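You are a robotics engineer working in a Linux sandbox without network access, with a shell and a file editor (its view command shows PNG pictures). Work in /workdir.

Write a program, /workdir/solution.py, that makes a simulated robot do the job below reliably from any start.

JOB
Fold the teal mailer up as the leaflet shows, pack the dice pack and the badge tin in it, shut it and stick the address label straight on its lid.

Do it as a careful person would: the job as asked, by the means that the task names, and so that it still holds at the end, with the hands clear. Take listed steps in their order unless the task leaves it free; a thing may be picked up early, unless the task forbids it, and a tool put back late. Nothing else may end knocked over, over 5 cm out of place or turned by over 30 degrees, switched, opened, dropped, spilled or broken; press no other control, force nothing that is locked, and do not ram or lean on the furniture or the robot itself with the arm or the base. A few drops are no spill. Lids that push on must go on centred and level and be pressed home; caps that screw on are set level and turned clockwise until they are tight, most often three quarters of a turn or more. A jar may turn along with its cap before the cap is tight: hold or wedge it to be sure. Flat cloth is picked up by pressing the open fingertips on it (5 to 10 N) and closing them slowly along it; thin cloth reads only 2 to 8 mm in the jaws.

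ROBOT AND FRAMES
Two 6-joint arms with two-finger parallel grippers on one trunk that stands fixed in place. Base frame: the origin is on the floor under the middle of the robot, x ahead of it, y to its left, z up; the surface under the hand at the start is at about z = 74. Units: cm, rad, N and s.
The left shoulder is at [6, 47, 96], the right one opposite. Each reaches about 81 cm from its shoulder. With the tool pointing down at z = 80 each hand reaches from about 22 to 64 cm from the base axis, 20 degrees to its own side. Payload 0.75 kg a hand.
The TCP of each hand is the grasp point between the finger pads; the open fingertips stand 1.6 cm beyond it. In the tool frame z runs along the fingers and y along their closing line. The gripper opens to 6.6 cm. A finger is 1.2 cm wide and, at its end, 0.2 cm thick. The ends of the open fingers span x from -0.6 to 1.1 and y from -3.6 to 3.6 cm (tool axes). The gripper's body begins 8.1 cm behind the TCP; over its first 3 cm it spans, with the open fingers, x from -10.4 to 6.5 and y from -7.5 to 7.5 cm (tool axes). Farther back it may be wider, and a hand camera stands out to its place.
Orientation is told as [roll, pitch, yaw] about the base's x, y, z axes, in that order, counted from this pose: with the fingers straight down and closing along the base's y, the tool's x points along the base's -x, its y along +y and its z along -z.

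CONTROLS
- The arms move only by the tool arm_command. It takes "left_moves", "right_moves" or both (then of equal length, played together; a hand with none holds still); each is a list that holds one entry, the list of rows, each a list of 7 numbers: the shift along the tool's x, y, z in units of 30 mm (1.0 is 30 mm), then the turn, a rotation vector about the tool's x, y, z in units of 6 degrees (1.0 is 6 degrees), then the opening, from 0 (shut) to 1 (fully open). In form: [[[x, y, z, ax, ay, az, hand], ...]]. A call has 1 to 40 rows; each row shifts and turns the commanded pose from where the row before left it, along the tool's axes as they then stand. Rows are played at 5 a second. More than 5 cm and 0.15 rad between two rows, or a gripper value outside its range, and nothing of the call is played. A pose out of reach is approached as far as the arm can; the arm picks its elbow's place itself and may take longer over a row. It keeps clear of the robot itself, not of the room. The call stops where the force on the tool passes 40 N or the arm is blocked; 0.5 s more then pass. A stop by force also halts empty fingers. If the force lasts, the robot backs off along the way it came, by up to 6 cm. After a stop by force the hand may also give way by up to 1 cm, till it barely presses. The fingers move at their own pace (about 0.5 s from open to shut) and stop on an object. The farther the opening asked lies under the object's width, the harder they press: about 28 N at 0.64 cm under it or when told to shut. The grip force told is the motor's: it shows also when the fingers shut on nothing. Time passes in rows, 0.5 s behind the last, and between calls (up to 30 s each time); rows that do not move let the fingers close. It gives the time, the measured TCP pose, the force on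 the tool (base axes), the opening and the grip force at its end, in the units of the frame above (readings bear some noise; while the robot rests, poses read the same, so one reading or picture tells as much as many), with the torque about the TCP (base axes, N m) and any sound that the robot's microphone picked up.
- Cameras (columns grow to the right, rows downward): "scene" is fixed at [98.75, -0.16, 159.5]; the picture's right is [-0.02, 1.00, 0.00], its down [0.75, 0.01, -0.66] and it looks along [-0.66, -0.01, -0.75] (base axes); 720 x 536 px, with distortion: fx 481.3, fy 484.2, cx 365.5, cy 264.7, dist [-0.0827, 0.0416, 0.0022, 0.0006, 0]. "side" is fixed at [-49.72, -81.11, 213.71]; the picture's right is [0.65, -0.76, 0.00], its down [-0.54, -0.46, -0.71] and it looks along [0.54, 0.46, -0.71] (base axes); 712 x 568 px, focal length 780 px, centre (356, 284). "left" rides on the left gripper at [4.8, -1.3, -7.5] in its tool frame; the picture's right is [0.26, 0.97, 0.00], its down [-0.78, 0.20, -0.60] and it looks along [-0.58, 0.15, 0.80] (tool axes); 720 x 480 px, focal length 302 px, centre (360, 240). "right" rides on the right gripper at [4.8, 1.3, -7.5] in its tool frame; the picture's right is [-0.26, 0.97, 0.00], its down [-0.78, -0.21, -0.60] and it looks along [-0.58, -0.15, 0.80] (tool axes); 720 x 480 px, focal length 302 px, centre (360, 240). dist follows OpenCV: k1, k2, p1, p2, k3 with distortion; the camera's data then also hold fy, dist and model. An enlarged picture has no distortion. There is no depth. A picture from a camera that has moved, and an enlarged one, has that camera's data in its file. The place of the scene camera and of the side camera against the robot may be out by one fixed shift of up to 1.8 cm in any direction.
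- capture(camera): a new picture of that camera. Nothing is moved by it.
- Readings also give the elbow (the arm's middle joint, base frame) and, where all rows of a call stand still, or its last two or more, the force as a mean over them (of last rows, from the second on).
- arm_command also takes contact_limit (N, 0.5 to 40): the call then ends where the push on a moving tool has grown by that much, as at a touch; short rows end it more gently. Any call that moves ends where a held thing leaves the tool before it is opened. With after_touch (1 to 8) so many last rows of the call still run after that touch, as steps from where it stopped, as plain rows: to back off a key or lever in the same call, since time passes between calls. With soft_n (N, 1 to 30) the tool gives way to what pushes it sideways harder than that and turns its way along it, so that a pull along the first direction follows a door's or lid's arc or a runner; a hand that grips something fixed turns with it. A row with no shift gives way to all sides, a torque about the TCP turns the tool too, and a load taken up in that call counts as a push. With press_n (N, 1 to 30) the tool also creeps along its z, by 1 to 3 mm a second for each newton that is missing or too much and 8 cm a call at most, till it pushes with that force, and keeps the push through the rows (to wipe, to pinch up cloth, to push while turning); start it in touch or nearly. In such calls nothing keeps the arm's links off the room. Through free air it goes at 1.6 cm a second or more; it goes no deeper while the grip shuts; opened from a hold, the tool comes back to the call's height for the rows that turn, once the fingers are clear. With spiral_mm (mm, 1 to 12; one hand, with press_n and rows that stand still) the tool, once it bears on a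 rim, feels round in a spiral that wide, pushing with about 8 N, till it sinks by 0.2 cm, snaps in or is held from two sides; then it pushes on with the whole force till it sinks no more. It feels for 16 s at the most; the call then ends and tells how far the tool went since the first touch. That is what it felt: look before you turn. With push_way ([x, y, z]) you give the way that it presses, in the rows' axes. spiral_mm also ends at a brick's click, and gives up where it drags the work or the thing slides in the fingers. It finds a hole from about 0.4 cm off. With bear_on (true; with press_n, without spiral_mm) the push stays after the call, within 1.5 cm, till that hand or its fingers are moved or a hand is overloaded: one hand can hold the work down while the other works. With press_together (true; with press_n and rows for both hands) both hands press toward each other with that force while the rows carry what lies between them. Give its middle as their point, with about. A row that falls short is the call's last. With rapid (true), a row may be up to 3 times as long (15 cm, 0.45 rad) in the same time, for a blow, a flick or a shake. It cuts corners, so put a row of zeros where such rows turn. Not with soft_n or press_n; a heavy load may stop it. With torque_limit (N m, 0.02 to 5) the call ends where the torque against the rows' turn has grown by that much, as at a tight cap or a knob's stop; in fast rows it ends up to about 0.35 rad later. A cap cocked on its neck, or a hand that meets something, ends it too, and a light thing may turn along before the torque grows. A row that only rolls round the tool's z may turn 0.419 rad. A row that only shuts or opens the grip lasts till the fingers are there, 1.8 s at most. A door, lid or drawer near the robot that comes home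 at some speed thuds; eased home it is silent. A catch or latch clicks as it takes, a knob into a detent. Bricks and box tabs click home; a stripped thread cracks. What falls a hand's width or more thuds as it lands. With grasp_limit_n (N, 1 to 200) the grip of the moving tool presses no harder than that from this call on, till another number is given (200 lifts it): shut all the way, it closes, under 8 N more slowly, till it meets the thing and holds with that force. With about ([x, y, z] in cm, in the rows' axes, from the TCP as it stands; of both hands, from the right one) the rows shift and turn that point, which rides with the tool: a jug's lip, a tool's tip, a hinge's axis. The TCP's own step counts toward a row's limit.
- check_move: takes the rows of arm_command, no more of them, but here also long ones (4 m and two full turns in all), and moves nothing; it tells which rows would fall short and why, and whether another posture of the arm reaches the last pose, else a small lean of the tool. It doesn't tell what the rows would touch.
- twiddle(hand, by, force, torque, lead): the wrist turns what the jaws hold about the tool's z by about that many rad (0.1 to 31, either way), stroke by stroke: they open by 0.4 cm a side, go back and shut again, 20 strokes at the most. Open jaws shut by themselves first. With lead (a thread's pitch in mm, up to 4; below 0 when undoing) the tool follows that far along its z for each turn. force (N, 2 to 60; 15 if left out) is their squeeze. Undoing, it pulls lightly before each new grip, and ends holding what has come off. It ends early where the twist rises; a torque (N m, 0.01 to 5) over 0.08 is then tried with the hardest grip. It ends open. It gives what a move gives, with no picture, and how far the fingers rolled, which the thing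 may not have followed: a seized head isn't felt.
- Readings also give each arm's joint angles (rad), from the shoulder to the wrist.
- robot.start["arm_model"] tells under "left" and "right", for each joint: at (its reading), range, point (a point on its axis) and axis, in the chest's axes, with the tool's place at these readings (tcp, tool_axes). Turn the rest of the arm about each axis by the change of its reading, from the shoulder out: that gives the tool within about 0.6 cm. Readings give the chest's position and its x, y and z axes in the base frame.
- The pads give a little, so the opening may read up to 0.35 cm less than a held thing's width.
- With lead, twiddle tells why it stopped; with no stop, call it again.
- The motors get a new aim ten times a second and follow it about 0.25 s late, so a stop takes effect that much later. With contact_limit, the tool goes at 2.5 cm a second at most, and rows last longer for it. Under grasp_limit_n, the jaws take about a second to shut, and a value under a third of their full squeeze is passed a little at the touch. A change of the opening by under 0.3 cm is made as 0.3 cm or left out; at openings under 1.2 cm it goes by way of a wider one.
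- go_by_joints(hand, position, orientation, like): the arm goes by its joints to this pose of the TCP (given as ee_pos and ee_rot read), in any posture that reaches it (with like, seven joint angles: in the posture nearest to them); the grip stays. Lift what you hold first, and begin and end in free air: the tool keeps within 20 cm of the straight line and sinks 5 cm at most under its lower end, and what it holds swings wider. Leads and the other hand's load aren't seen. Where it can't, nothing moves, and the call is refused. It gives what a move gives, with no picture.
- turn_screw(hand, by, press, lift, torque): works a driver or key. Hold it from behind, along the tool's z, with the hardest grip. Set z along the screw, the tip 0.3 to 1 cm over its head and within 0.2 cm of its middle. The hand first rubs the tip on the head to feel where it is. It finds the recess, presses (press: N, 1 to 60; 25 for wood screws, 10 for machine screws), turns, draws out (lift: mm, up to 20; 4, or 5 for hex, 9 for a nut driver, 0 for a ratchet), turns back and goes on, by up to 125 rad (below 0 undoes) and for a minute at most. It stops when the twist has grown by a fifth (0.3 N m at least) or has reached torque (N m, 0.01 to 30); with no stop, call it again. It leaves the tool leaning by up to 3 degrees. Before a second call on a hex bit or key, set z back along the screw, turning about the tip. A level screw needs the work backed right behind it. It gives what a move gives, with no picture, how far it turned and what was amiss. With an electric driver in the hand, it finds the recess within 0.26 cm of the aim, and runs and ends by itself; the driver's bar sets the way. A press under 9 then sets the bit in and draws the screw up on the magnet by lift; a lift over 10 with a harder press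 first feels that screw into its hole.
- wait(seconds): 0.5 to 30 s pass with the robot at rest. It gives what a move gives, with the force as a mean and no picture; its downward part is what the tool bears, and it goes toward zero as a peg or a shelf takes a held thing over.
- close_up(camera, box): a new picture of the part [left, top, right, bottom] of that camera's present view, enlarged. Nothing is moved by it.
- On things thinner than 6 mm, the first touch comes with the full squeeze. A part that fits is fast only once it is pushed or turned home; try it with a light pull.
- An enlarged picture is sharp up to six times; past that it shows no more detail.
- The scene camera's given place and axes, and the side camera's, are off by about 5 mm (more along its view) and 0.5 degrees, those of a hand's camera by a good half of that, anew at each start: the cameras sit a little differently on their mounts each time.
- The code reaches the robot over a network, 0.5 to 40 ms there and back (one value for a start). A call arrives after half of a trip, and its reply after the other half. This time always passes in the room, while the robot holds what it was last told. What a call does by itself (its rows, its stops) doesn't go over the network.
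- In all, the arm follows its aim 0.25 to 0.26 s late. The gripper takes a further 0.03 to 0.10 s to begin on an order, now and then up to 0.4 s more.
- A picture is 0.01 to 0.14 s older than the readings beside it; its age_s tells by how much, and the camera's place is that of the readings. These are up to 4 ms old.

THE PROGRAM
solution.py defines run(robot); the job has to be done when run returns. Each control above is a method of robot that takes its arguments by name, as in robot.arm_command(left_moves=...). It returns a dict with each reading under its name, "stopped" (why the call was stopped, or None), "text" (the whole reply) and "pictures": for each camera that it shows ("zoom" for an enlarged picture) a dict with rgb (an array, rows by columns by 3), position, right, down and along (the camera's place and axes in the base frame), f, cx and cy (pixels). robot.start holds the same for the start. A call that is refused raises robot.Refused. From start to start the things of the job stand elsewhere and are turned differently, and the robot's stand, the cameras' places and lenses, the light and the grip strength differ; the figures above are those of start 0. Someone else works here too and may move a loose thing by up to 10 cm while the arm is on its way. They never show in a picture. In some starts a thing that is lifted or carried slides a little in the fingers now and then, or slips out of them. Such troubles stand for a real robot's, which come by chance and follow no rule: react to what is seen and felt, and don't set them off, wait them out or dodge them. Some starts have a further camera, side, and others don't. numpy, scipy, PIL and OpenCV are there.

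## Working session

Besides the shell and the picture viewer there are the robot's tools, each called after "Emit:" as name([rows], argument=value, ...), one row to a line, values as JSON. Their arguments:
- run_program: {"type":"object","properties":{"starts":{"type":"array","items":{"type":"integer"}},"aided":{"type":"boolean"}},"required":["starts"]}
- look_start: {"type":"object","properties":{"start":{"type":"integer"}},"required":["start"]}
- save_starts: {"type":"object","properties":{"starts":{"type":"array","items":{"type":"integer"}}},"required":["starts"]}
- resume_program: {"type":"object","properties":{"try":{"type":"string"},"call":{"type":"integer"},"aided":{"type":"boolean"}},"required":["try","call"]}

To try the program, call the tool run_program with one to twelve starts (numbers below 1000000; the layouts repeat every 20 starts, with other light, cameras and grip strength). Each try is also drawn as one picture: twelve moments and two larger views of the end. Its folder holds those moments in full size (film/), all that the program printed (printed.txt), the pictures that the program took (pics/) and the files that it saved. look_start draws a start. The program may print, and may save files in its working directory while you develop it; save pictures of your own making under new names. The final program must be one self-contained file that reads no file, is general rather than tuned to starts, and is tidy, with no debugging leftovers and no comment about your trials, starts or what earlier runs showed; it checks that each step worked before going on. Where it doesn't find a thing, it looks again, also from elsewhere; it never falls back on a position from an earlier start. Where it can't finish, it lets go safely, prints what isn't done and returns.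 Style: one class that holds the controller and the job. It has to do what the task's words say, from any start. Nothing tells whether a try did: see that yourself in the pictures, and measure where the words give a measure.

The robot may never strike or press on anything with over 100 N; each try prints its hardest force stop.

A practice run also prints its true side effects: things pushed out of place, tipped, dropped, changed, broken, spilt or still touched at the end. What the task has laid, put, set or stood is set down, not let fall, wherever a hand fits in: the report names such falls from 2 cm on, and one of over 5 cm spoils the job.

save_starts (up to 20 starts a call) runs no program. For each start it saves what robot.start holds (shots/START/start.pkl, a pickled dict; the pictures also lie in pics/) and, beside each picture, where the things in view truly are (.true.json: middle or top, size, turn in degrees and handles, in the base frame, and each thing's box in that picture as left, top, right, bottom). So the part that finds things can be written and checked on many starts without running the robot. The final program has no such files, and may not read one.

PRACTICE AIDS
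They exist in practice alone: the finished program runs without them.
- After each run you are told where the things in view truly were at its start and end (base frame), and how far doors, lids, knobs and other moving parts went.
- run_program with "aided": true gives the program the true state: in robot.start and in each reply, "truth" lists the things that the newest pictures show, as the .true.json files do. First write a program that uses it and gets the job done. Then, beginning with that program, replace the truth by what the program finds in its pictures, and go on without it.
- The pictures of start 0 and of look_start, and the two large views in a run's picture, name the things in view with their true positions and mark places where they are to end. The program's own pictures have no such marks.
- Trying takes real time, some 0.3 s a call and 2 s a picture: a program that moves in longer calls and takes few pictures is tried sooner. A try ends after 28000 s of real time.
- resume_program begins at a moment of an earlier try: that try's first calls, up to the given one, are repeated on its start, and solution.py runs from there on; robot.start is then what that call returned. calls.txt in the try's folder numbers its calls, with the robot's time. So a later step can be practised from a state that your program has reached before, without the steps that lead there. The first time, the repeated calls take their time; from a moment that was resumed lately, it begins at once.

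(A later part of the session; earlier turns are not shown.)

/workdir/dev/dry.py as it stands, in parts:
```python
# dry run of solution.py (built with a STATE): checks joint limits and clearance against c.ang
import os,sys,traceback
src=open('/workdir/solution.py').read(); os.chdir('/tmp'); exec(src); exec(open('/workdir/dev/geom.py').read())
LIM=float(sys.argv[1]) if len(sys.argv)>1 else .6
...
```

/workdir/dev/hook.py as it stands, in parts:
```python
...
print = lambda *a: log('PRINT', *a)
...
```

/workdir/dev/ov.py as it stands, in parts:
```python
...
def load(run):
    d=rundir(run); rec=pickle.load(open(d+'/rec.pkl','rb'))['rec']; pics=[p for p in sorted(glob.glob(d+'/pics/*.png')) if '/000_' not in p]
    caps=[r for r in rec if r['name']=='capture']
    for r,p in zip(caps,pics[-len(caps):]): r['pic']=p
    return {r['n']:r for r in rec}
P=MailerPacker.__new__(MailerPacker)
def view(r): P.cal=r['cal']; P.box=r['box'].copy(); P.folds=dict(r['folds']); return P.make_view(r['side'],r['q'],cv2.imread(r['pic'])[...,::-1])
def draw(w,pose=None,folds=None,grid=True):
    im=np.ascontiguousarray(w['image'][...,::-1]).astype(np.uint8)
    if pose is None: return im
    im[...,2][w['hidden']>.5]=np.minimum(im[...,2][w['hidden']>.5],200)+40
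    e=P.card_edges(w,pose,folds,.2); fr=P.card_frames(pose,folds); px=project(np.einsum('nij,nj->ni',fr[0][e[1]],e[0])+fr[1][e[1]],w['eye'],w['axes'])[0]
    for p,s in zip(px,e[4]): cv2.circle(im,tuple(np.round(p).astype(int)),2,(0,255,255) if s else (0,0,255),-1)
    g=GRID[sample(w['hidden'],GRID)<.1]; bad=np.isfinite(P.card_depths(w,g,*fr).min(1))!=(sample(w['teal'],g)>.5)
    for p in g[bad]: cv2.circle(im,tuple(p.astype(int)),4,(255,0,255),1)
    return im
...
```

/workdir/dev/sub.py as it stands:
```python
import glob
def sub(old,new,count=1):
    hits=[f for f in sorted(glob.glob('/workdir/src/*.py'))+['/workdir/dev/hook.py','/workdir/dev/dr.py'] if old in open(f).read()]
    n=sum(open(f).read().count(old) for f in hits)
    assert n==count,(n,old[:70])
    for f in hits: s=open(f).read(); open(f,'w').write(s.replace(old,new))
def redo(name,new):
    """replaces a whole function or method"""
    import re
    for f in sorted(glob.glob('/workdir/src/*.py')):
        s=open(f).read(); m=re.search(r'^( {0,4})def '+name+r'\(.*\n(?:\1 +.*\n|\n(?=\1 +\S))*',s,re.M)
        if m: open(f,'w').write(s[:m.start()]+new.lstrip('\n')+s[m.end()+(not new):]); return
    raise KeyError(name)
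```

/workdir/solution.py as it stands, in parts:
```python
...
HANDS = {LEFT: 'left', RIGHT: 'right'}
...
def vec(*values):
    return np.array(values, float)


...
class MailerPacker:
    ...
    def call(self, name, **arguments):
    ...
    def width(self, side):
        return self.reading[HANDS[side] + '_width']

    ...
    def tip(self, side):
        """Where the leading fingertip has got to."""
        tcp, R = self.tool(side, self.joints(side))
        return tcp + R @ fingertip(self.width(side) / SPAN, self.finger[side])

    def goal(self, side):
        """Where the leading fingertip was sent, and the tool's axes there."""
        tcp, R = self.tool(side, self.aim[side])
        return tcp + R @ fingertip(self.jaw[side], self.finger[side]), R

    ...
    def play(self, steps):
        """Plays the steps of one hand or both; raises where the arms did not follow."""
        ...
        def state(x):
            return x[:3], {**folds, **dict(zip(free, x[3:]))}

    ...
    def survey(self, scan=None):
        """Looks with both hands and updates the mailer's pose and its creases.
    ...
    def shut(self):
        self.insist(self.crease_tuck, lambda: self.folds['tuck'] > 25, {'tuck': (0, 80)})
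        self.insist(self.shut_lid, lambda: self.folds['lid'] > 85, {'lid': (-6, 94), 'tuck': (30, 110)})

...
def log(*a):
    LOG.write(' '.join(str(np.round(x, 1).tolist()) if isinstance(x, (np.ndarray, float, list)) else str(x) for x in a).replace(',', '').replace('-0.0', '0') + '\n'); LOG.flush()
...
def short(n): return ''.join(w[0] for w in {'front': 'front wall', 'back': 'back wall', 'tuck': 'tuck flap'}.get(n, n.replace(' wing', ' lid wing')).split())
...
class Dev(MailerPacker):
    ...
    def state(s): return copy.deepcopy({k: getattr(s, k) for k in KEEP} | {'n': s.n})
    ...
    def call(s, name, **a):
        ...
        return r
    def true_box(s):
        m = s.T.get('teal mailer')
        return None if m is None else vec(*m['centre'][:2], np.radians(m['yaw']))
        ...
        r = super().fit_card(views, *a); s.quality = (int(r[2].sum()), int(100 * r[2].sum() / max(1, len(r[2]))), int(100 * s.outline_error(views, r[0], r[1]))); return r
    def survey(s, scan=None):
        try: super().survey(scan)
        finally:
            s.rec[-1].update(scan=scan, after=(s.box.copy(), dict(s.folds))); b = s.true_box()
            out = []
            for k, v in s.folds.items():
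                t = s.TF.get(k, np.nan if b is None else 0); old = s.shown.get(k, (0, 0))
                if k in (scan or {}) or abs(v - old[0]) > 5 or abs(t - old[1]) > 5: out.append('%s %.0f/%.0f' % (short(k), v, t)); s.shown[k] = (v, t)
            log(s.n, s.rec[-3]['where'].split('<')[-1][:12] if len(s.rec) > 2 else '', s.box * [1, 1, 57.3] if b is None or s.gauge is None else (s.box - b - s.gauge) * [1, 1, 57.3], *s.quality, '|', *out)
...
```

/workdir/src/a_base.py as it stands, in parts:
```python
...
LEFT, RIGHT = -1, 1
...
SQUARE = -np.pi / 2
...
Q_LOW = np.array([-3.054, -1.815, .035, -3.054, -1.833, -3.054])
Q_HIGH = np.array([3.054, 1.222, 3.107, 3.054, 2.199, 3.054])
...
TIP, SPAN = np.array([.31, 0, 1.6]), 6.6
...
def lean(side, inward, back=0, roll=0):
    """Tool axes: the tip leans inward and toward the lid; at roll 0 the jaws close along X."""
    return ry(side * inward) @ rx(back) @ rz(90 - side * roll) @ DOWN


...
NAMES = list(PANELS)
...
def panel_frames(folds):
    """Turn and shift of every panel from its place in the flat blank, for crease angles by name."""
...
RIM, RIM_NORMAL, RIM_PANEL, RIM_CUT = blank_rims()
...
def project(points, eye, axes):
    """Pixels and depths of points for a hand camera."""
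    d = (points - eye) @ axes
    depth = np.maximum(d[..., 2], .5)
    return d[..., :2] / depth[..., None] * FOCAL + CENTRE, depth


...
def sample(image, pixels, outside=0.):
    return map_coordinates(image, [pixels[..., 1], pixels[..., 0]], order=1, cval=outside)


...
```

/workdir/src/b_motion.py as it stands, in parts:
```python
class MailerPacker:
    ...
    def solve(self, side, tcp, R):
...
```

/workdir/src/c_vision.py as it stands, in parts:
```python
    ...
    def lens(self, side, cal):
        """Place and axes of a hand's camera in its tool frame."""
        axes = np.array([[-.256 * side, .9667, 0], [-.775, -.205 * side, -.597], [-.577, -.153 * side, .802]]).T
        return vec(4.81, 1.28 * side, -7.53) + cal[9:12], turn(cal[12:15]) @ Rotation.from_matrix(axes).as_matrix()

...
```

View /workdir/runs/057_start14/film.png

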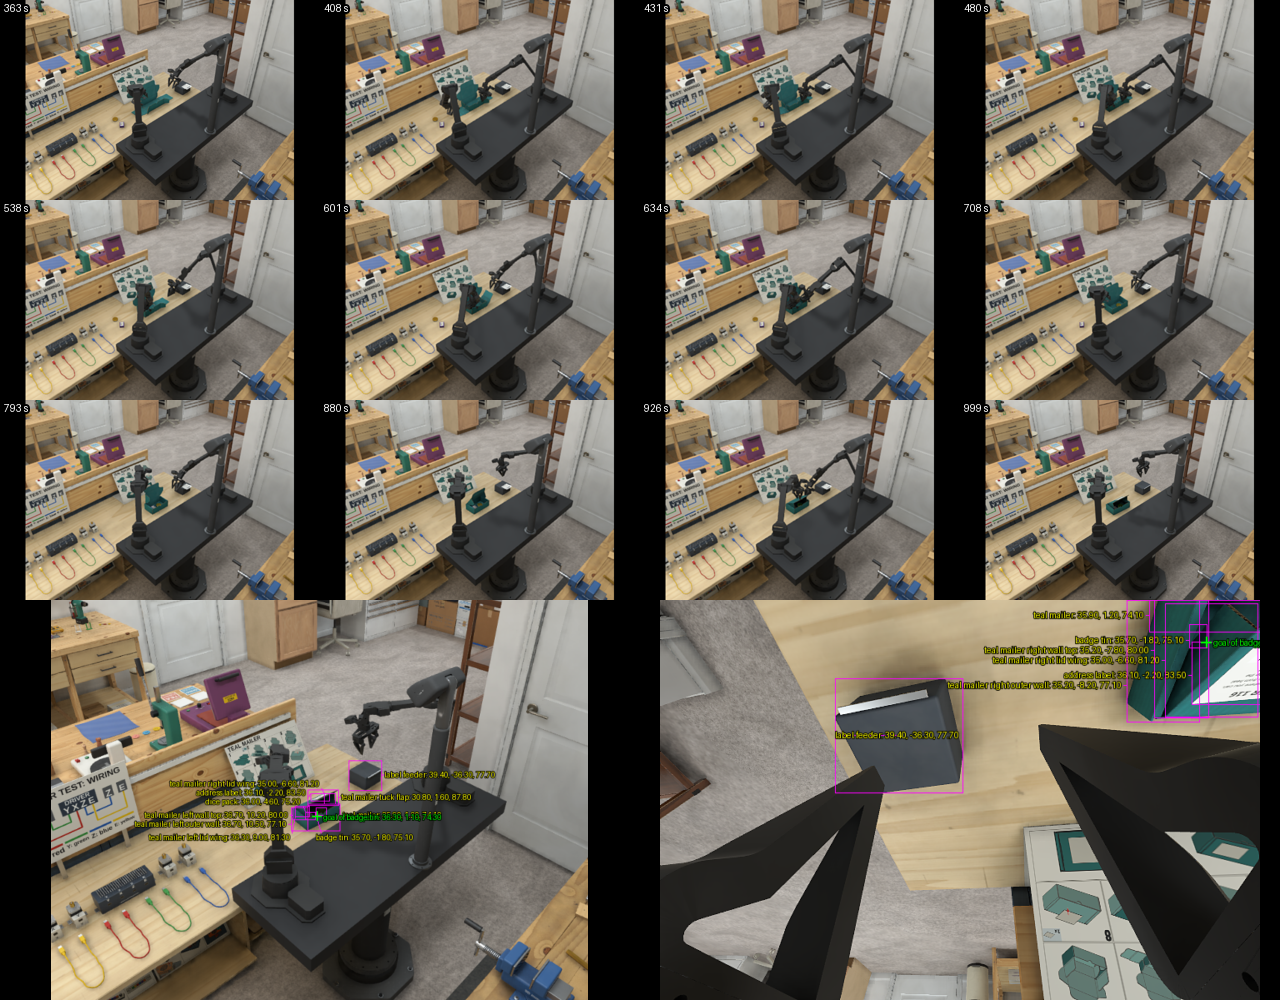

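```bash
cd /workdir && cat > dev/rd <<'E'
#!/usr/bin/env python3
# rd run a b : readings
import pickle,numpy as np,sys,glob
d=sorted(glob.glob('/workdir/runs/*'))[-1] if sys.argv[1]=='.' else glob.glob(f'/workdir/runs/{sys.argv[1]}*')[0]
f=lambda v,p=1:' '.join('%.*f'%(p,x) for x in np.ravel(v))
for x in pickle.load(open(d+'/rec.pkl','rb'))['rec']:
    if int(sys.argv[2])<=x['n']<=int(sys.argv[3]) and x['name']!='capture':
        print(x['n'],x['where'].split('<')[0][:11],round(x['t']),*[f"| {'LR'[i]} w{x['w'][i]:.2f} F {f(x['F'][i],0)} @ {f(x['tip'][i])} e {f(x['tip'][i]-x['goal'][i])}" for i in (0,1) if len(sys.argv)<5 or 'LR'[i] in sys.argv[4]])
E
chmod +x dev/rd; dev/rd . 306 336; cat dev/e21.py; python3 dev/ov.py 057 314 325 338
```

```text
306 swing 818 | L w0.17 F 0 -1 8 @ -1.9 5.6 18.0 e -0.1 0.1 -0.6 | R w0.00 F -8 -3 2 @ 16.0 -1.1 12.0 e -0.0 -0.1 0.0
307 press_strip 821 | L w0.17 F 1 -2 8 @ -1.9 5.6 18.0 e -0.0 0.0 -0.6 | R w0.00 F -1 0 11 @ 9.0 0.0 6.1 e -0.0 0.0 -0.1
308 crease_tuck 826 | L w0.17 F 1 -5 17 @ -1.8 4.3 16.9 e 0.7 -0.5 0.1 | R w0.00 F 2 1 12 @ 9.0 0.1 6.1 e -0.1 0.1 -0.1
309 wait 830 | L w0.17 F 1 -5 16 @ -1.8 4.2 16.7 e 0.7 -0.6 -0.0 | R w0.00 F 2 2 12 @ 9.0 0.1 6.1 e -0.1 0.1 -0.1
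310 crease_tuck 832 | L w0.17 F -0 -6 -2 @ -1.8 4.2 17.6 e 0.7 -0.4 -0.3 | R w0.00 F 1 1 12 @ 9.0 0.1 6.1 e -0.1 0.1 -0.1
311 leave 836 | L w3.29 F 4 -10 -0 @ -15.9 -3.7 21.8 e 0.1 0.3 -0.2 | R w0.00 F 1 0 12 @ 9.0 0.1 6.1 e -0.1 0.1 -0.1
312 swing 842 | L w6.58 F -1 -1 4 @ -14.7 -7.5 15.9 e -0.0 0.1 -0.1 | R w0.00 F 0 -0 13 @ 9.0 0.1 6.1 e -0.1 0.1 -0.1
315 swing 850 | L w6.58 F 1 -1 -6 @ -14.0 -4.8 23.0 e -0.0 0.2 -0.0 | R w0.00 F -0 1 12 @ 8.7 -0.0 6.1 e -0.1 0.1 -0.1
316 shut_lid 857 | L w5.00 F -19 19 -3 @ -2.8 1.0 14.1 e -0.3 0.2 -0.6 | R w0.00 F -0 1 11 @ 8.7 -0.0 6.1 e -0.0 0.0 -0.1
317 shut_lid 864 | L w3.18 F 4 -3 7 @ -2.6 -1.5 8.7 e -0.1 1.1 0.5 | R w0.00 F -0 -1 13 @ 8.7 -0.0 6.1 e -0.0 0.0 -0.1
318 shut_lid 869 | L w3.39 F 5 -6 6 @ -2.5 -0.3 9.7 e -0.0 2.0 3.8 | R w0.00 F -1 -1 -0 @ 8.7 0.1 6.2 e 0.0 0.1 -0.1
319 withdraw 873 | L w4.69 F 1 -2 -6 @ -3.9 0.9 21.9 e -1.4 1.2 12.2 | R w0.00 F -2 -1 1 @ 8.7 -0.0 6.2 e -0.1 0.0 -0.0
320 withdraw 876 | L w4.69 F 2 -3 -5 @ -3.9 0.9 22.1 e -1.4 1.2 12.4 | R w1.29 F 2 0 -8 @ 13.7 0.2 20.7 e 5.1 0.3 14.5
321 park 878 | L w4.69 F 10 -8 2 @ -27.1 -6.8 24.7 e -24.5 -6.6 15.0 | R w1.29 F 1 0 -6 @ 13.7 0.2 20.7 e 5.1 0.3 14.5
322 park 880 | L w4.69 F 5 -4 -2 @ -27.1 -6.8 24.8 e -0.1 0.0 0.0 | R w1.29 F 1 -0 -6 @ 29.1 -4.5 24.1 e 20.5 -4.5 17.9
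323 swing 884 | L w6.58 F 2 -2 4 @ -14.7 -7.7 15.9 e -0.0 -0.1 -0.1 | R w6.61 F 1 -0 5 @ 15.3 -6.4 16.0 e -0.0 -0.0 -0.0
326 swing 888 | L w6.58 F 1 -2 3 @ -16.1 -6.1 15.9 e -0.0 -0.1 -0.1 | R w0.00 F -8 -3 3 @ 16.1 -1.0 12.1 e 0.1 0.0 0.1
327 press_strip 891 | L w6.58 F 1 -1 3 @ -16.2 -6.1 15.8 e -0.1 -0.1 -0.2 | R w0.00 F 3 2 14 @ 9.1 0.0 6.1 e 0.0 0.0 -0.2
328 swing 897 | L w6.58 F -1 8 -3 @ -14.1 -5.0 22.7 e -0.1 0.0 -0.3 | R w0.00 F 1 1 13 @ 9.1 0.0 6.1 e 0.0 0.0 -0.1
329 shut_lid 904 | L w4.93 F -4 6 0 @ -2.7 1.0 14.2 e -0.2 0.2 -0.5 | R w0.00 F 0 2 14 @ 9.1 0.0 6.1 e 0.0 0.0 -0.1
330 shut_lid 911 | L w3.01 F 3 -3 6 @ -3.0 -1.6 8.2 e -0.5 1.0 0.1 | R w0.00 F 0 2 14 @ 9.1 0.0 6.1 e 0.0 0.0 -0.1
331 shut_lid 918 | L w3.01 F -9 10 10 @ -2.7 -2.1 6.3 e -0.2 0.2 0.4 | R w0.00 F 1 1 13 @ 9.1 0.0 6.1 e 0.0 0.0 -0.1
332 wait 924 | L w2.97 F -6 9 11 @ -2.7 -2.2 6.2 e -0.2 0.1 0.3 | R w0.00 F 0 -0 14 @ 9.1 0.0 6.1 e 0.0 0.0 -0.1
333 leave 926 | L w3.04 F 10 -14 -4 @ -4.1 -4.1 14.2 e -0.1 -0.1 0.2 | R w0.00 F -1 0 15 @ 9.1 -0.0 6.1 e 0.0 -0.0 -0.1
334 swing 930 | L w6.61 F 9 -6 -4 @ -15.1 -6.8 16.0 e -0.0 -0.0 -0.0 | R w0.00 F -0 0 14 @ 9.1 -0.0 6.1 e 0.0 -0.0 -0.1
335 leave 931 | L w6.61 F 9 -5 -3 @ -15.1 -6.8 16.0 e -0.0 -0.0 0.0 | R w0.00 F 9 6 -7 @ 13.0 -0.1 11.2 e -0.0 -0.1 0.2
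336 swing 933 | L w6.61 F 7 -6 -3 @ -15.1 -6.8 16.0 e -0.0 -0.0 0.0 | R w6.61 F 9 6 -4 @ 14.8 -7.1 16.0 e -0.1 0.1 0.0
def wedge(f,t,r1=3,r2=3,X=-2.5):
    F=frames({'back':89,'lid':f+1,'tuck':t}); (Q,o),(Q2,o2)=F['lid'],F['tuck']
    return o+Q@[X,21.73-r1,0],o2+Q2@[X,21.73+r2,0],Q[:,2],Q2[:,2]
def strip(c,s=1):
    h=hand(s); R=ori(s,42,0); c.sw(**{h:K((s*16,-1,12),R,0,side=0)}); c.mv(**{h:[K((s*9.6,0,8),side=low(R)),K((s*9.05,0,6.9),n=2),K((s*9.05,0,6.22),n=3),K(F=-9*Z,n=4)]}); c.sb(h,'strip')
def shut(c):
    h='left'; cams=('scene','right'); c.busy=['tuck','lid']; c.ang.update(tuck=43,lid=3)
    strip(c); c.tr('held',cams,sync=True)
    O=lambda b:ori(-1,6,b,-90); R=O(0); fs=int(np.sign(-R[1,1]))
    c.mv(left=[K((-2.5,-3,23),O(45),1.,side=0),K((-2.5,3.5,23),O(5))])
    def both(f,t,r,F=0):
        A,B,nl,nt=wedge(f,t,r,r); d=A-B; R=O(np.degrees(np.arctan2(d[2],d[1]))); return K((A+B)/2,R,np.linalg.norm(d)/6.6,side=0,F=F*R[:,2],n=2)
    c.mv(left=[K(wedge(f,t,3,3.3)[1],O(b),g,n=4,side=fs,F=-F*Z) for f,t,b,g,F in((3,43,0,1,0),(6,70,-3,1,2),(9,95,-8,.95,3),(10,112,-12,.75,3))]); c.sb(h); c.tr('curled',cams)
    for f in(20,35,50,60,67):
        c.mv(left=[both(f-5,128,3.2,3),both(f,128 if f<65 else 122,3.2 if f<65 else 2.9,3)]); c.sb(h); c.tr(f,cams)
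    mark(c,'entered'); press(c)
def press(c):
    h='left'; cams=('scene','right'); O=lambda b:ori(-1,6,b,-90); R=O(0); fs=int(np.sign(-R[1,1]))
    A=lambda f:wedge(f,90,2.6)[0]
    for f,b,F in((73,25,1),(79,12,1),(85,0,2),(90,-8,3),(92,-10,6)): c.mv(left=[K(A(f),O(b),F=-F*Z,n=4,side=-fs)]); c.sb(h); c.tr(f,cams)
    c.call('wait',seconds=6); c.mv(left=[K(A(88),F=0,n=2),K(A(90)+[0,-1,7])]); c.tr('let go',cams); c.call('wait',seconds=10); c.tr('later',cams)
    c.mv(right=[K(F=0,n=2),K((13,0,11))]); c.ang.update(lid=90,tuck=90); c.busy=[]; c.tr('end',cams,sync=True); mark(c,'shut')
```

View /workdir/v/a.png

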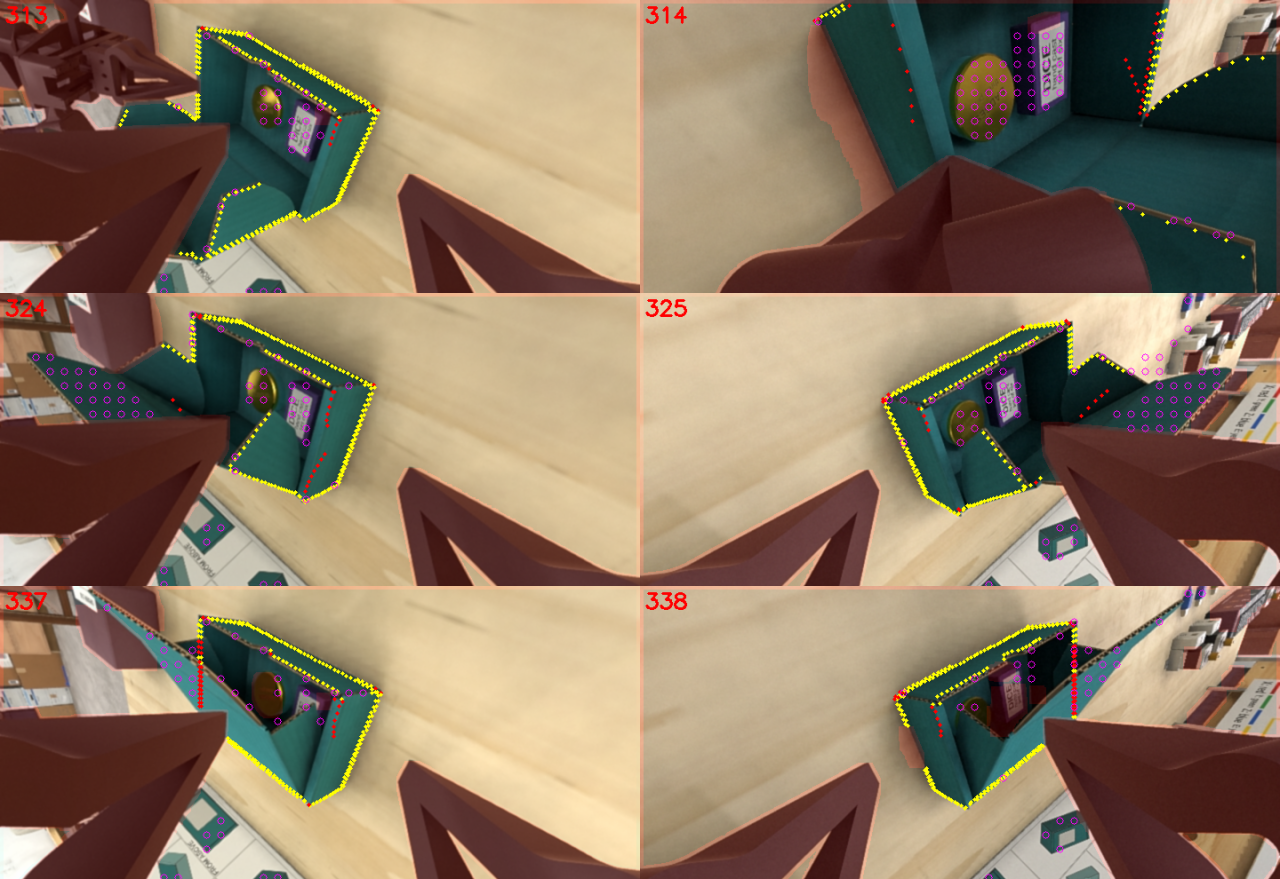

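```bash
cd /workdir && cat runs/051_start14/log.txt | sed 's/,//g' | cut -c1-220 | head -60
```

```text
292 T start [39.3 2.0 74.1] -89.0 0 l=4.8 tf=42.6
294 strip r tip [9.13 -0.02 6.07] err [0.08 -0.02 -0.15] w 0.0
296 T held [39.3 2.0 74.3] -89.0 1 
298  l tip [-2.82 1.01 14.9] err [-0.32 0.2 0.2] w 4.93
300 T curled [39.4 2.0 74.1] -89.0 0 l=13.1 tf=109.6
301  l tip [-2.7 1.72 13.9] err [-0.2 0.08 0.84] w 3.01
303 T 20 [39.5 2.0 74.1] -90.0 0 bw=90.8 l=17.6 tf=116.2
304  l tip [-2.73 -0.1 12.65] err [-0.23 -0.05 0.83] w 3.01
306 T 35 [39.5 2.0 74.1] -90.0 0 l=32.1
307  l tip [-2.69 -1.47 10.9] err [-0.19 -0.12 0.72] w 3.01
309 T 50 [39.5 1.9 74.1] -90.0 0 l=48.4
310  l tip [-2.62 -2.1 9.08] err [-0.12 -0.13 0.15] w 2.97
312 T 60 [39.7 1.9 74.1] -91.0 0 l=63.4
313  l tip [-2.63 -2.3 8.38] err [-0.13 0.29 0.2] w 3.01
315 T 67 [39.7 1.9 74.1] -91.0 0 bw=89.3 l=67.6
MARK entered 315
316  l tip [-2.72 -1.61 8.84] err [-0.22 0.34 0.37] w 2.9
318 T 73 [39.7 1.9 74.1] -91.0 0 bw=91.0 l=70.2 tf=103.1
319  l tip [-2.7 -1.81 7.91] err [-0.2 0.35 0.23] w 3.22
321 T 79 [39.7 1.9 74.1] -91.0 0 l=76.5 tf=100.3
322  l tip [-2.75 -2.06 7.06] err [-0.25 0.23 0.19] w 3.22
324 T 85 [39.7 1.9 74.1] -91.0 0 l=82.7 tf=96.3
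325  l tip [-2.7 -2.1 6.19] err [-0.2 0.24 0.0] w 3.18
327 T 90 [39.7 1.9 74.1] -91.0 0 l=89.1 tf=90.5
328  l tip [-2.82 -2.24 5.87] err [-0.32 0.1 -0.05] w 3.18
330 T 92 [39.7 1.9 74.1] -91.0 0 l=91.3 tf=88.3
334 T let go [39.7 1.9 74.1] -91.0 0 
337 T later [39.7 1.9 74.1] -91.0 0 
340 T end [39.7 2.0 74.1] -91.0 0 
MARK shut 340
```

```bash
cd /workdir && python3 - <<'E'
import sys; sys.path.insert(0,'dev')
from sub import *
sub("""    def true_box(s):""","""    def play(s, steps):
        names = {f.function for f in inspect.stack(0)}
        if not PEEK or PEEK[0] not in names or names & {'swing', 'leave', 'press_strip', 'pin', 'steady'}: return super().play(steps)
        n = PEEK[1]
        for i in range(0, max(map(len, steps.values())), n):
            part = {k: p[i:i + n] for k, p in steps.items() if p[i:i + n]}; super().play(part); old = dict(s.TF); m = s.n
            for cam in PEEK[2:]: s.call('capture', camera=cam)
            log(m, *[x for k in part for x in ('LR'[k > 0], s.tip(k), s.tip(k) - s.goal(k)[0], '%.2f' % s.width(k), vec(*s.reading[HANDS[k] + '_ft_force']).round().astype(int))], *['%s=%.0f' % (short(k), v) for k, v in s.TF.items() if abs(v - old.get(k, 0)) > 1.5])
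    def true_box(s):""")
s=open('dev/mk').read()
s=s.replace("VERBOSE={first},{last},0\\n'","VERBOSE={first},{last},0\\nPEEK={peek!r}\\n'").replace("a=sys.argv[1:]","import os\na=sys.argv[1:]; peek=[int(x) if x.isdigit() else x for x in os.environ.get('PEEK','').split(',') if x]")
open('dev/mk','w').write(s)
sub("""    def survey(s, scan=None):
        try: super().survey(scan)
        finally:
""","""    def survey(s, scan=None):
        try: super().survey(scan)
        finally:
            s.marks['s%d' % s.n] = s.state()
""")
E
PEEK=shut_lid,6,scene,right dev/mk 13 13 057; cat > /tmp/once.py <<'E'
E
python3 - <<'E'
s=open('/workdir/solution.py').read()
s=s.replace("'tuck': (30, 110)})","'tuck': (30, 110)}, tries=1)")
open('/workdir/solution.py','w').write(s)
E
```

```text
057_start14 call 305
```

Emit:
resume_program(try="057_start14", call=305, aided=true)

```text
start 14: the program ran to its end; ended at 896 s after 58 calls; force stops 0; side effects: none; picture: runs/058_start14/film.png
truly, at the start (base frame, cm): teal mailer middle [32.6, 1.7, 74.1], turned -103.0 degrees; dice pack middle [39.8, 39.2, 74.9], turned -36.0 degrees; teal mailer inside top [33.0, 1.7, 74.3], turned -103.0 degrees; badge tin middle [49.3, 39.2, 74.8], turned -11.0 degrees; address label middle [34.6, -36.4, 81.5], turned -88.0 degrees; teal mailer right back ear middle [38.1, -11.1, 74.1], turned to 0.0 degrees (shut 90.0, open 0.0); teal mailer right outer wall middle [29.9, -10.3, 74.1], turned to -0.0 degrees (shut 90.0, open 0.0); teal mailer right wall top middle [29.2, -13.5, 74.1], turned to 0.0 degrees (shut 90.0, open 0.0); teal mailer right inner wall middle [28.5, -16.6, 74.1], turned to 0.0 degrees (shut 90.0, open 0.0); teal mailer back wall middle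 [40.7, -0.1, 74.1], turned to -0.0 degrees (shut 90.0, open 0.0); teal mailer right front ear middle [22.1, -7.6, 74.1], turned to -0.0 degrees (shut 90.0, open 0.0); teal mailer right lid wing middle [46.5, -12.0, 74.1], turned to 0.0 degrees (shut 90.0, open 0.0); teal mailer left inner wall middle [36.6, 20.1, 74.1], turned to 0.0 degrees (shut 90.0, open 0.0); teal mailer left wall top middle [35.9, 17.0, 74.1], turned to 0.0 degrees (shut 90.0, open 0.0); teal mailer lid middle [48.7, -1.8, 74.1], turned to -0.0 degrees (shut 90.0, open 0.0); teal mailer front wall middle [24.4, 3.5, 74.1], turned to 0.0 degrees (shut 90.0, open 0.0)
truly, at the end (base frame, cm): teal mailer middle [35.8, 0.7, 74.1], turned -82.0 degrees; dice pack middle [35.1, 3.9, 75.2], turned -171.0 degrees; teal mailer inside top [36.2, 0.7, 74.3], turned -82.0 degrees; badge tin middle [36.1, -2.1, 75.1], turned -61.0 degrees; address label middle [34.6, -36.4, 81.5], turned -88.0 degrees; teal mailer left lid wing middle [35.4, 8.5, 83.5], turned to 99.9 degrees (shut 90.0, open 0.0); label feeder middle [39.4, -36.3, 77.7], turned -88.0 degrees; teal mailer right lid wing middle [37.7, -7.0, 83.5], turned to 99.8 degrees (shut 90.0, open 0.0); teal mailer left wall top middle [34.5, 9.6, 80.0], turned to 91.6 degrees (shut 90.0, open 0.0); teal mailer right wall top middle [37.1, -8.3, 80.0], turned to 92.4 degrees (shut 90.0, open 0.0); teal mailer tuck flap middle [34.3, 0.4, 91.2], turned to 4.3 degrees (shut 90.0, open 0.0); teal mailer left outer wall middle [34.4, 9.9, 77.1], turned to 89.5 degrees (shut 90.0, open 0.0); teal mailer left inner wall middle [34.5, 9.2, 77.1], turned to 87.7 degrees (shut 90.0, open 0.0); teal mailer left front ear middle [31.4, 9.1, 77.0], turned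 to 89.5 degrees (shut 90.0, open 0.0); teal mailer right front ear middle [34.1, -8.7, 77.0], turned to 89.5 degrees (shut 90.0, open 0.0); teal mailer right outer wall middle [37.2, -8.6, 77.1], turned to 89.5 degrees (shut 90.0, open 0.0)
truly, parts that move: teal mailer right back ear turns from 90 (shut) to 0 (open) degrees: 0 at the start, -36.1 to 160.7 on the way, 89.5 at the end; teal mailer right outer wall turns from 90 (shut) to 0 (open) degrees: -0 at the start, -0 to 90.5 on the way, 89.5 at the end; teal mailer right wall top turns from 90 (shut) to 0 (open) degrees: 0 at the start, 0 to 99 on the way, 92.4 at the end; teal mailer right inner wall turns from 90 (shut) to 0 (open) degrees: 0 at the start, 0 to 111.1 on the way, 86.9 at the end; teal mailer back wall turns from 90 (shut) to 0 (open) degrees: -0 at the start, -0 to 91.3 on the way, 91.1 at the end; teal mailer right front ear turns from 90 (shut) to 0 (open) degrees: -0 at the start, -30.2 to 162.4 on the way, 89.5 at the end; teal mailer right lid wing turns from 90 (shut) to 0 (open) degrees: 0 at the start, 0 to 172 on the way, 99.8 at the end; teal mailer left inner wall turns from 90 (shut) to 0 (open) degrees: 0 at the start, 0 to 109.7 on the way, 87.7 at the end
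```

```bash
cd /workdir && dev/l; ls runs/058_start14/pics | tr '\n' ' '
```

```text
/workdir/runs/058_start14
== 13 shutting the lid @305 t=815 cpu=0
314 leave [0.2 0 0.1] 318 88 14 | tf 39/43
316 L [-2.8 -1.6 23.0] [-0.3 0.5 0.0] 6.61 [-5 12 -2]
319 L [-2.7 3.8 22.9] [-0.2 0.3 -0.1] 6.61 [-12 14 -6]
322 L [-2.4 2.6 19.0] [0.1 0 0.2] 6.61 [-17 17 -2]
325 L [-2.7 1.1 16.1] [-0.2 0.1 -0.5] 6.61 [-18 17 -2]
328 L [-2.8 1.0 14.0] [-0.3 0.2 -0.7] 4.90 [-18 17 -3]
331 L [-2.7 1.1 14.1] [-0.2 0.3 -0.6] 4.90 [-17 17 -2]
334 L [-2.7 2.2 13.1] [-0.2 0.6 0.1] 3.11 [19 -17 0]
337 L [-2.7 0.8 12.3] [-0.2 0.8 0.4] 3.11 [13 -14 2]
340 L [-2.7 -0.2 11.0] [-0.2 1.2 0.8] 3.11 [8 -11 4]
343 L [-2.7 -1.0 9.4] [-0.2 1.0 0.5] 3.18 [1 -4 12]
346 L [-2.6 -1.4 8.8] [-0.1 1.2 0.6] 3.18 [5 -6 8]
349 L [-2.7 -1.4 8.8] [-0.2 1.2 0.6] 3.18 [5 -6 8]
352 STOP stopped in row 4 (left hand): the held thing left the tool; the commanded pose is now the measured one shut_lid<shut<<module>
PRINT Trying again: the arm stopped: stopped in row 4 (left hand): the held thing left the tool; the commanded pose is now the measured one
359 shut [0.2 0.1 1.6] 425 75 25 | l 29/29 tf 122/4
PRINT Not done: shutting the lid (the card does not stay as it should).
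END 363 t 896.1
353_right.json 353_right.png 362_left.json 362_left.png 363_right.json 363_right.png 366_scene.json 366_scene.png 367_right.json 367_right.png 369_scene.json 369_scene.png 370_right.json 370_right.png 372_scene.json 372_scene.png 373_right.json 373_right.png 375_scene.json 375_scene.png 376_right.json 376_right.png 378_scene.json 378_scene.png 379_right.json 379_right.png 381_scene.json 381_scene.png 382_right.json 382_right.png 384_scene.json 384_scene.png 385_right.json 385_right.png 387_scene.json 387_scene.png 388_right.json 388_right.png 390_scene.json 390_scene.png 391_right.json 391_right.png 393_scene.json 393_scene.png 394_right.json 394_right.png 396_scene.json 396_scene.png 397_right.json 397_right.png 399_scene.json 399_scene.png 400_right.json 400_right.png 407_left.json 407_left.png 408_right.json 408_right.png 
```

```bash
cd /workdir && dev/m . 3 426 370_right 373_right 376_right 379_right 385_right 388_right 391_right 394_right 400_right; python3 - <<'E'
import pickle
r=pickle.load(open('/workdir/runs/058_start14/rec.pkl','rb'))
print(r['marks']['s359']['TF'])
E
cat runs/058_start14/pics/376_scene.json | head -c 600
```

```text
{'right back ear': 89.5, 'right outer wall': 89.5, 'right wall top': 92.4, 'right inner wall': 86.9, 'back': 91.1, 'right front ear': 89.5, 'right wing': 99.8, 'left inner wall': 87.7, 'left wall top': 91.6, 'left outer wall': 89.5, 'left front ear': 89.5, 'left back ear': 89.5, 'front': 89.6, 'left wing': 99.9, 'lid': 29.4, 'tuck': 4.3}cat: runs/058_start14/pics/376_scene.json: No such file or directory
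```

View /workdir/v/a.png

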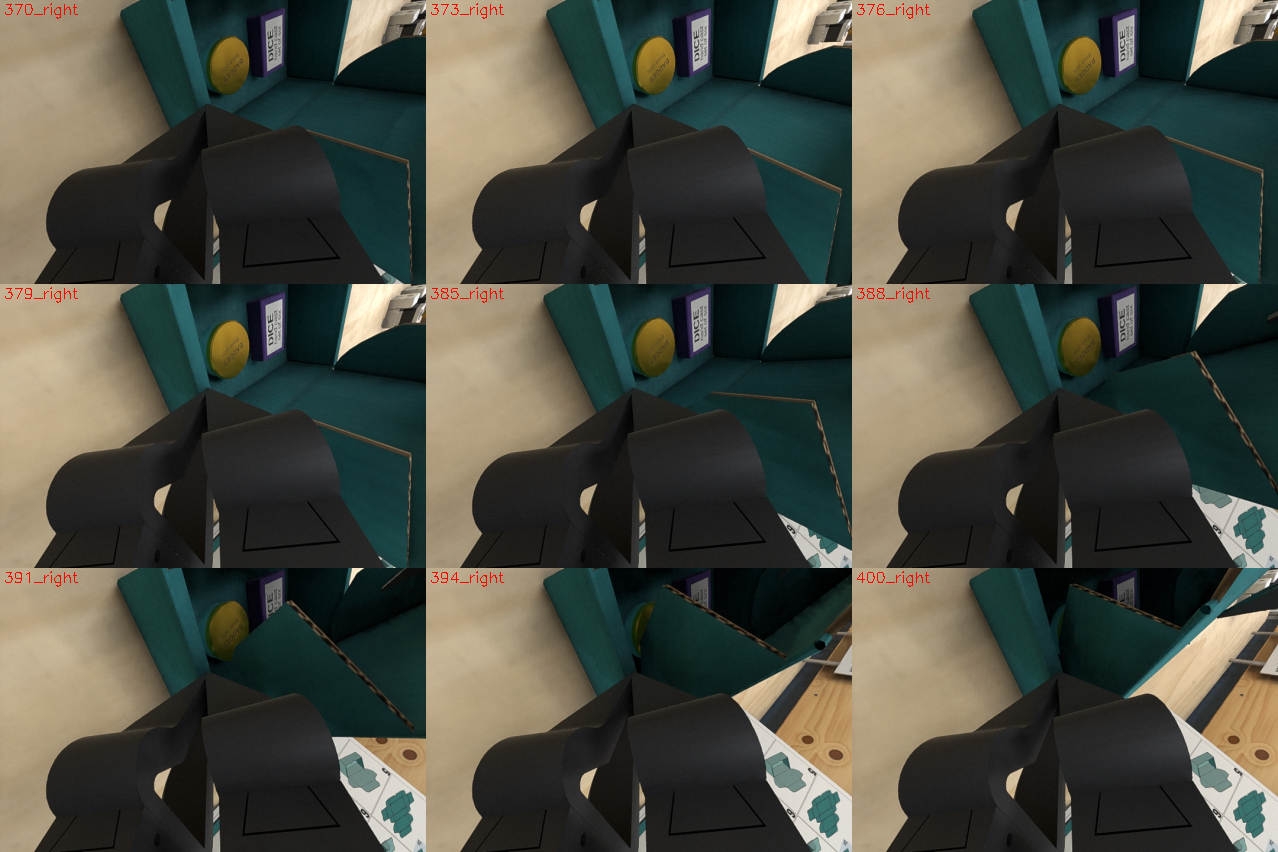

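```bash
cd /workdir && python3 - <<'E'
import pickle
r=pickle.load(open('/workdir/runs/058_start14/rec.pkl','rb'))
m=r['marks']['s314']; print({k:(round(m['folds'][k]),m['TF'][k]) for k in ('back','lid','tuck')}, m['gauge'])
import sys; sys.path.insert(0,'dev')
from sub import *
sub("super().play(part); old = dict(s.TF); m = s.n","old = dict(s.TF); super().play(part); m = s.n")
E
dev/m . 3 426 crop=250,130,560,400 366_scene 369_scene 372_scene 375_scene 378_scene 384_scene
```

```text
{'back': (90, 89.8), 'lid': (1, 0.4), 'tuck': (39, 43.4)} [-0.48860191 -0.06792741 -0.00455396]
```

View /workdir/v/a.png

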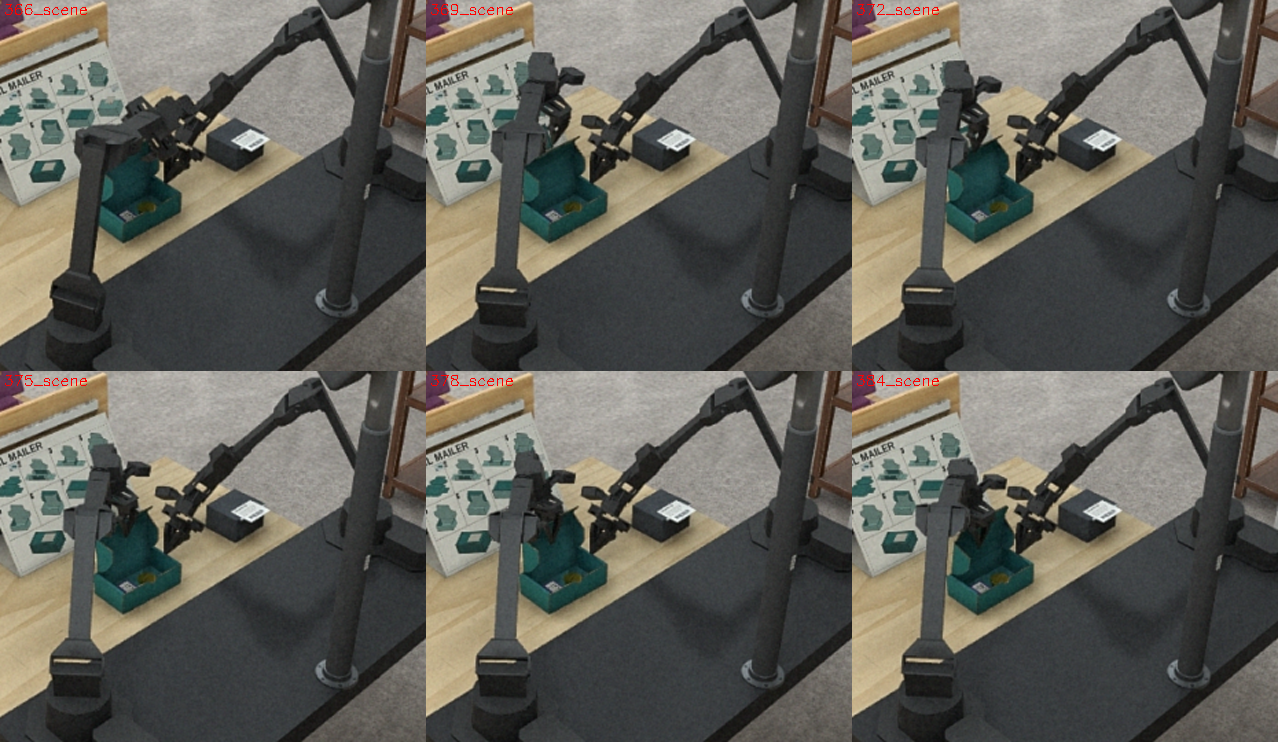

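```bash
cd /workdir && cat > /tmp/t2.py <<'E'
import sys; sys.path.insert(0,'dev')
from ov import *
import itertools
R=load('057'); res=[]
base={n:90 for n in NAMES[1:]}
states=[{**base,'lid':l,'tuck':t} for l,t in ((0,0),(0,45),(35,0),(55,0),(50,70),(90,90))]
pts=[]
for f in states:
    T,S=panel_frames(f); m=np.isin(RIM_PANEL,[NAMES.index(n) for n in ('lid','tuck','front','left outer wall','right outer wall','left wing','right wing')])
    pts.append((np.einsum('nij,nj->ni',T[RIM_PANEL],RIM)+S[RIM_PANEL])[m])
side=LEFT; v=view(R[324]); P.box=vec(37.5,2,SQUARE); eye,axes=P.lens(side,P.cal[side]); hid=v['hidden']
for x,y,z,a,b,roll in itertools.product((11,15,19),(-10,-7,-3,1),(16,20,24),(30,40,50,60),(-10,3,15,28),(-30,0,30,60,90)):
    Rt=lean(side,a,b,roll); at=vec(side*x,y,z); tcp=at-Rt@TIP
    try:
        qs=[P.solve(s,vec(s*x,y,z)-lean(s,a,b,roll)@TIP,lean(s,a,b,roll)) for s in HANDS]
    except RuntimeError: continue
    if min(q[4] for q in qs)<.4 or min(min((q-Q_LOW).min(),(Q_HIGH-q).min()) for q in qs)<.25: continue
    e,A=tcp+Rt@eye,Rt@axes
    fr=[(sample(hid,project(p,e,A)[0],1.)<.1).mean() for p in pts]
    res.append((round(np.mean(fr),2),round(min(fr),2),x,y,z,a,b,roll,round(min(q[4] for q in qs),2)))
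res.sort(reverse=True)
for r in res[:12]: print(*r)
print([r for r in res if r[2:8]==(15,-7,16,40,3,0)]); print([r for r in res if r[7]==0][:4])
E
python3 /tmp/t2.py
```

```text
1.0 1.0 19 -7 24 60 3 -30 0.88
1.0 1.0 19 -7 24 50 3 -30 0.82
1.0 1.0 19 -10 24 50 15 -30 0.46
1.0 1.0 19 -10 20 60 15 -30 0.59
1.0 0.99 19 -3 24 50 -10 -30 1.15
1.0 0.99 19 -7 20 60 3 -30 0.86
1.0 0.98 11 -3 24 60 3 60 0.76
0.99 0.99 19 -10 24 50 3 -30 0.77
0.99 0.98 19 -10 24 60 15 30 0.56
0.99 0.98 19 -10 24 60 15 0 0.55
0.99 0.98 11 1 24 60 -10 60 1.1
0.99 0.97 19 1 24 60 -10 30 1.23
[(np.float64(0.82), np.float64(0.68), 15, -7, 16, 40, 3, 0, np.float64(0.57))]
[(np.float64(0.99), np.float64(0.98), 19, -10, 24, 60, 15, 0, np.float64(0.55)), (np.float64(0.99), np.float64(0.96), 19, -10, 20, 60, 15, 0, np.float64(0.59)), (np.float64(0.99), np.float64(0.95), 19, -3, 24, 60, 3, 0, np.float64(0.93)), (np.float64(0.98), np.float64(0.96), 19, -10, 24, 50, 15, 0, np.float64(0.46))]
```

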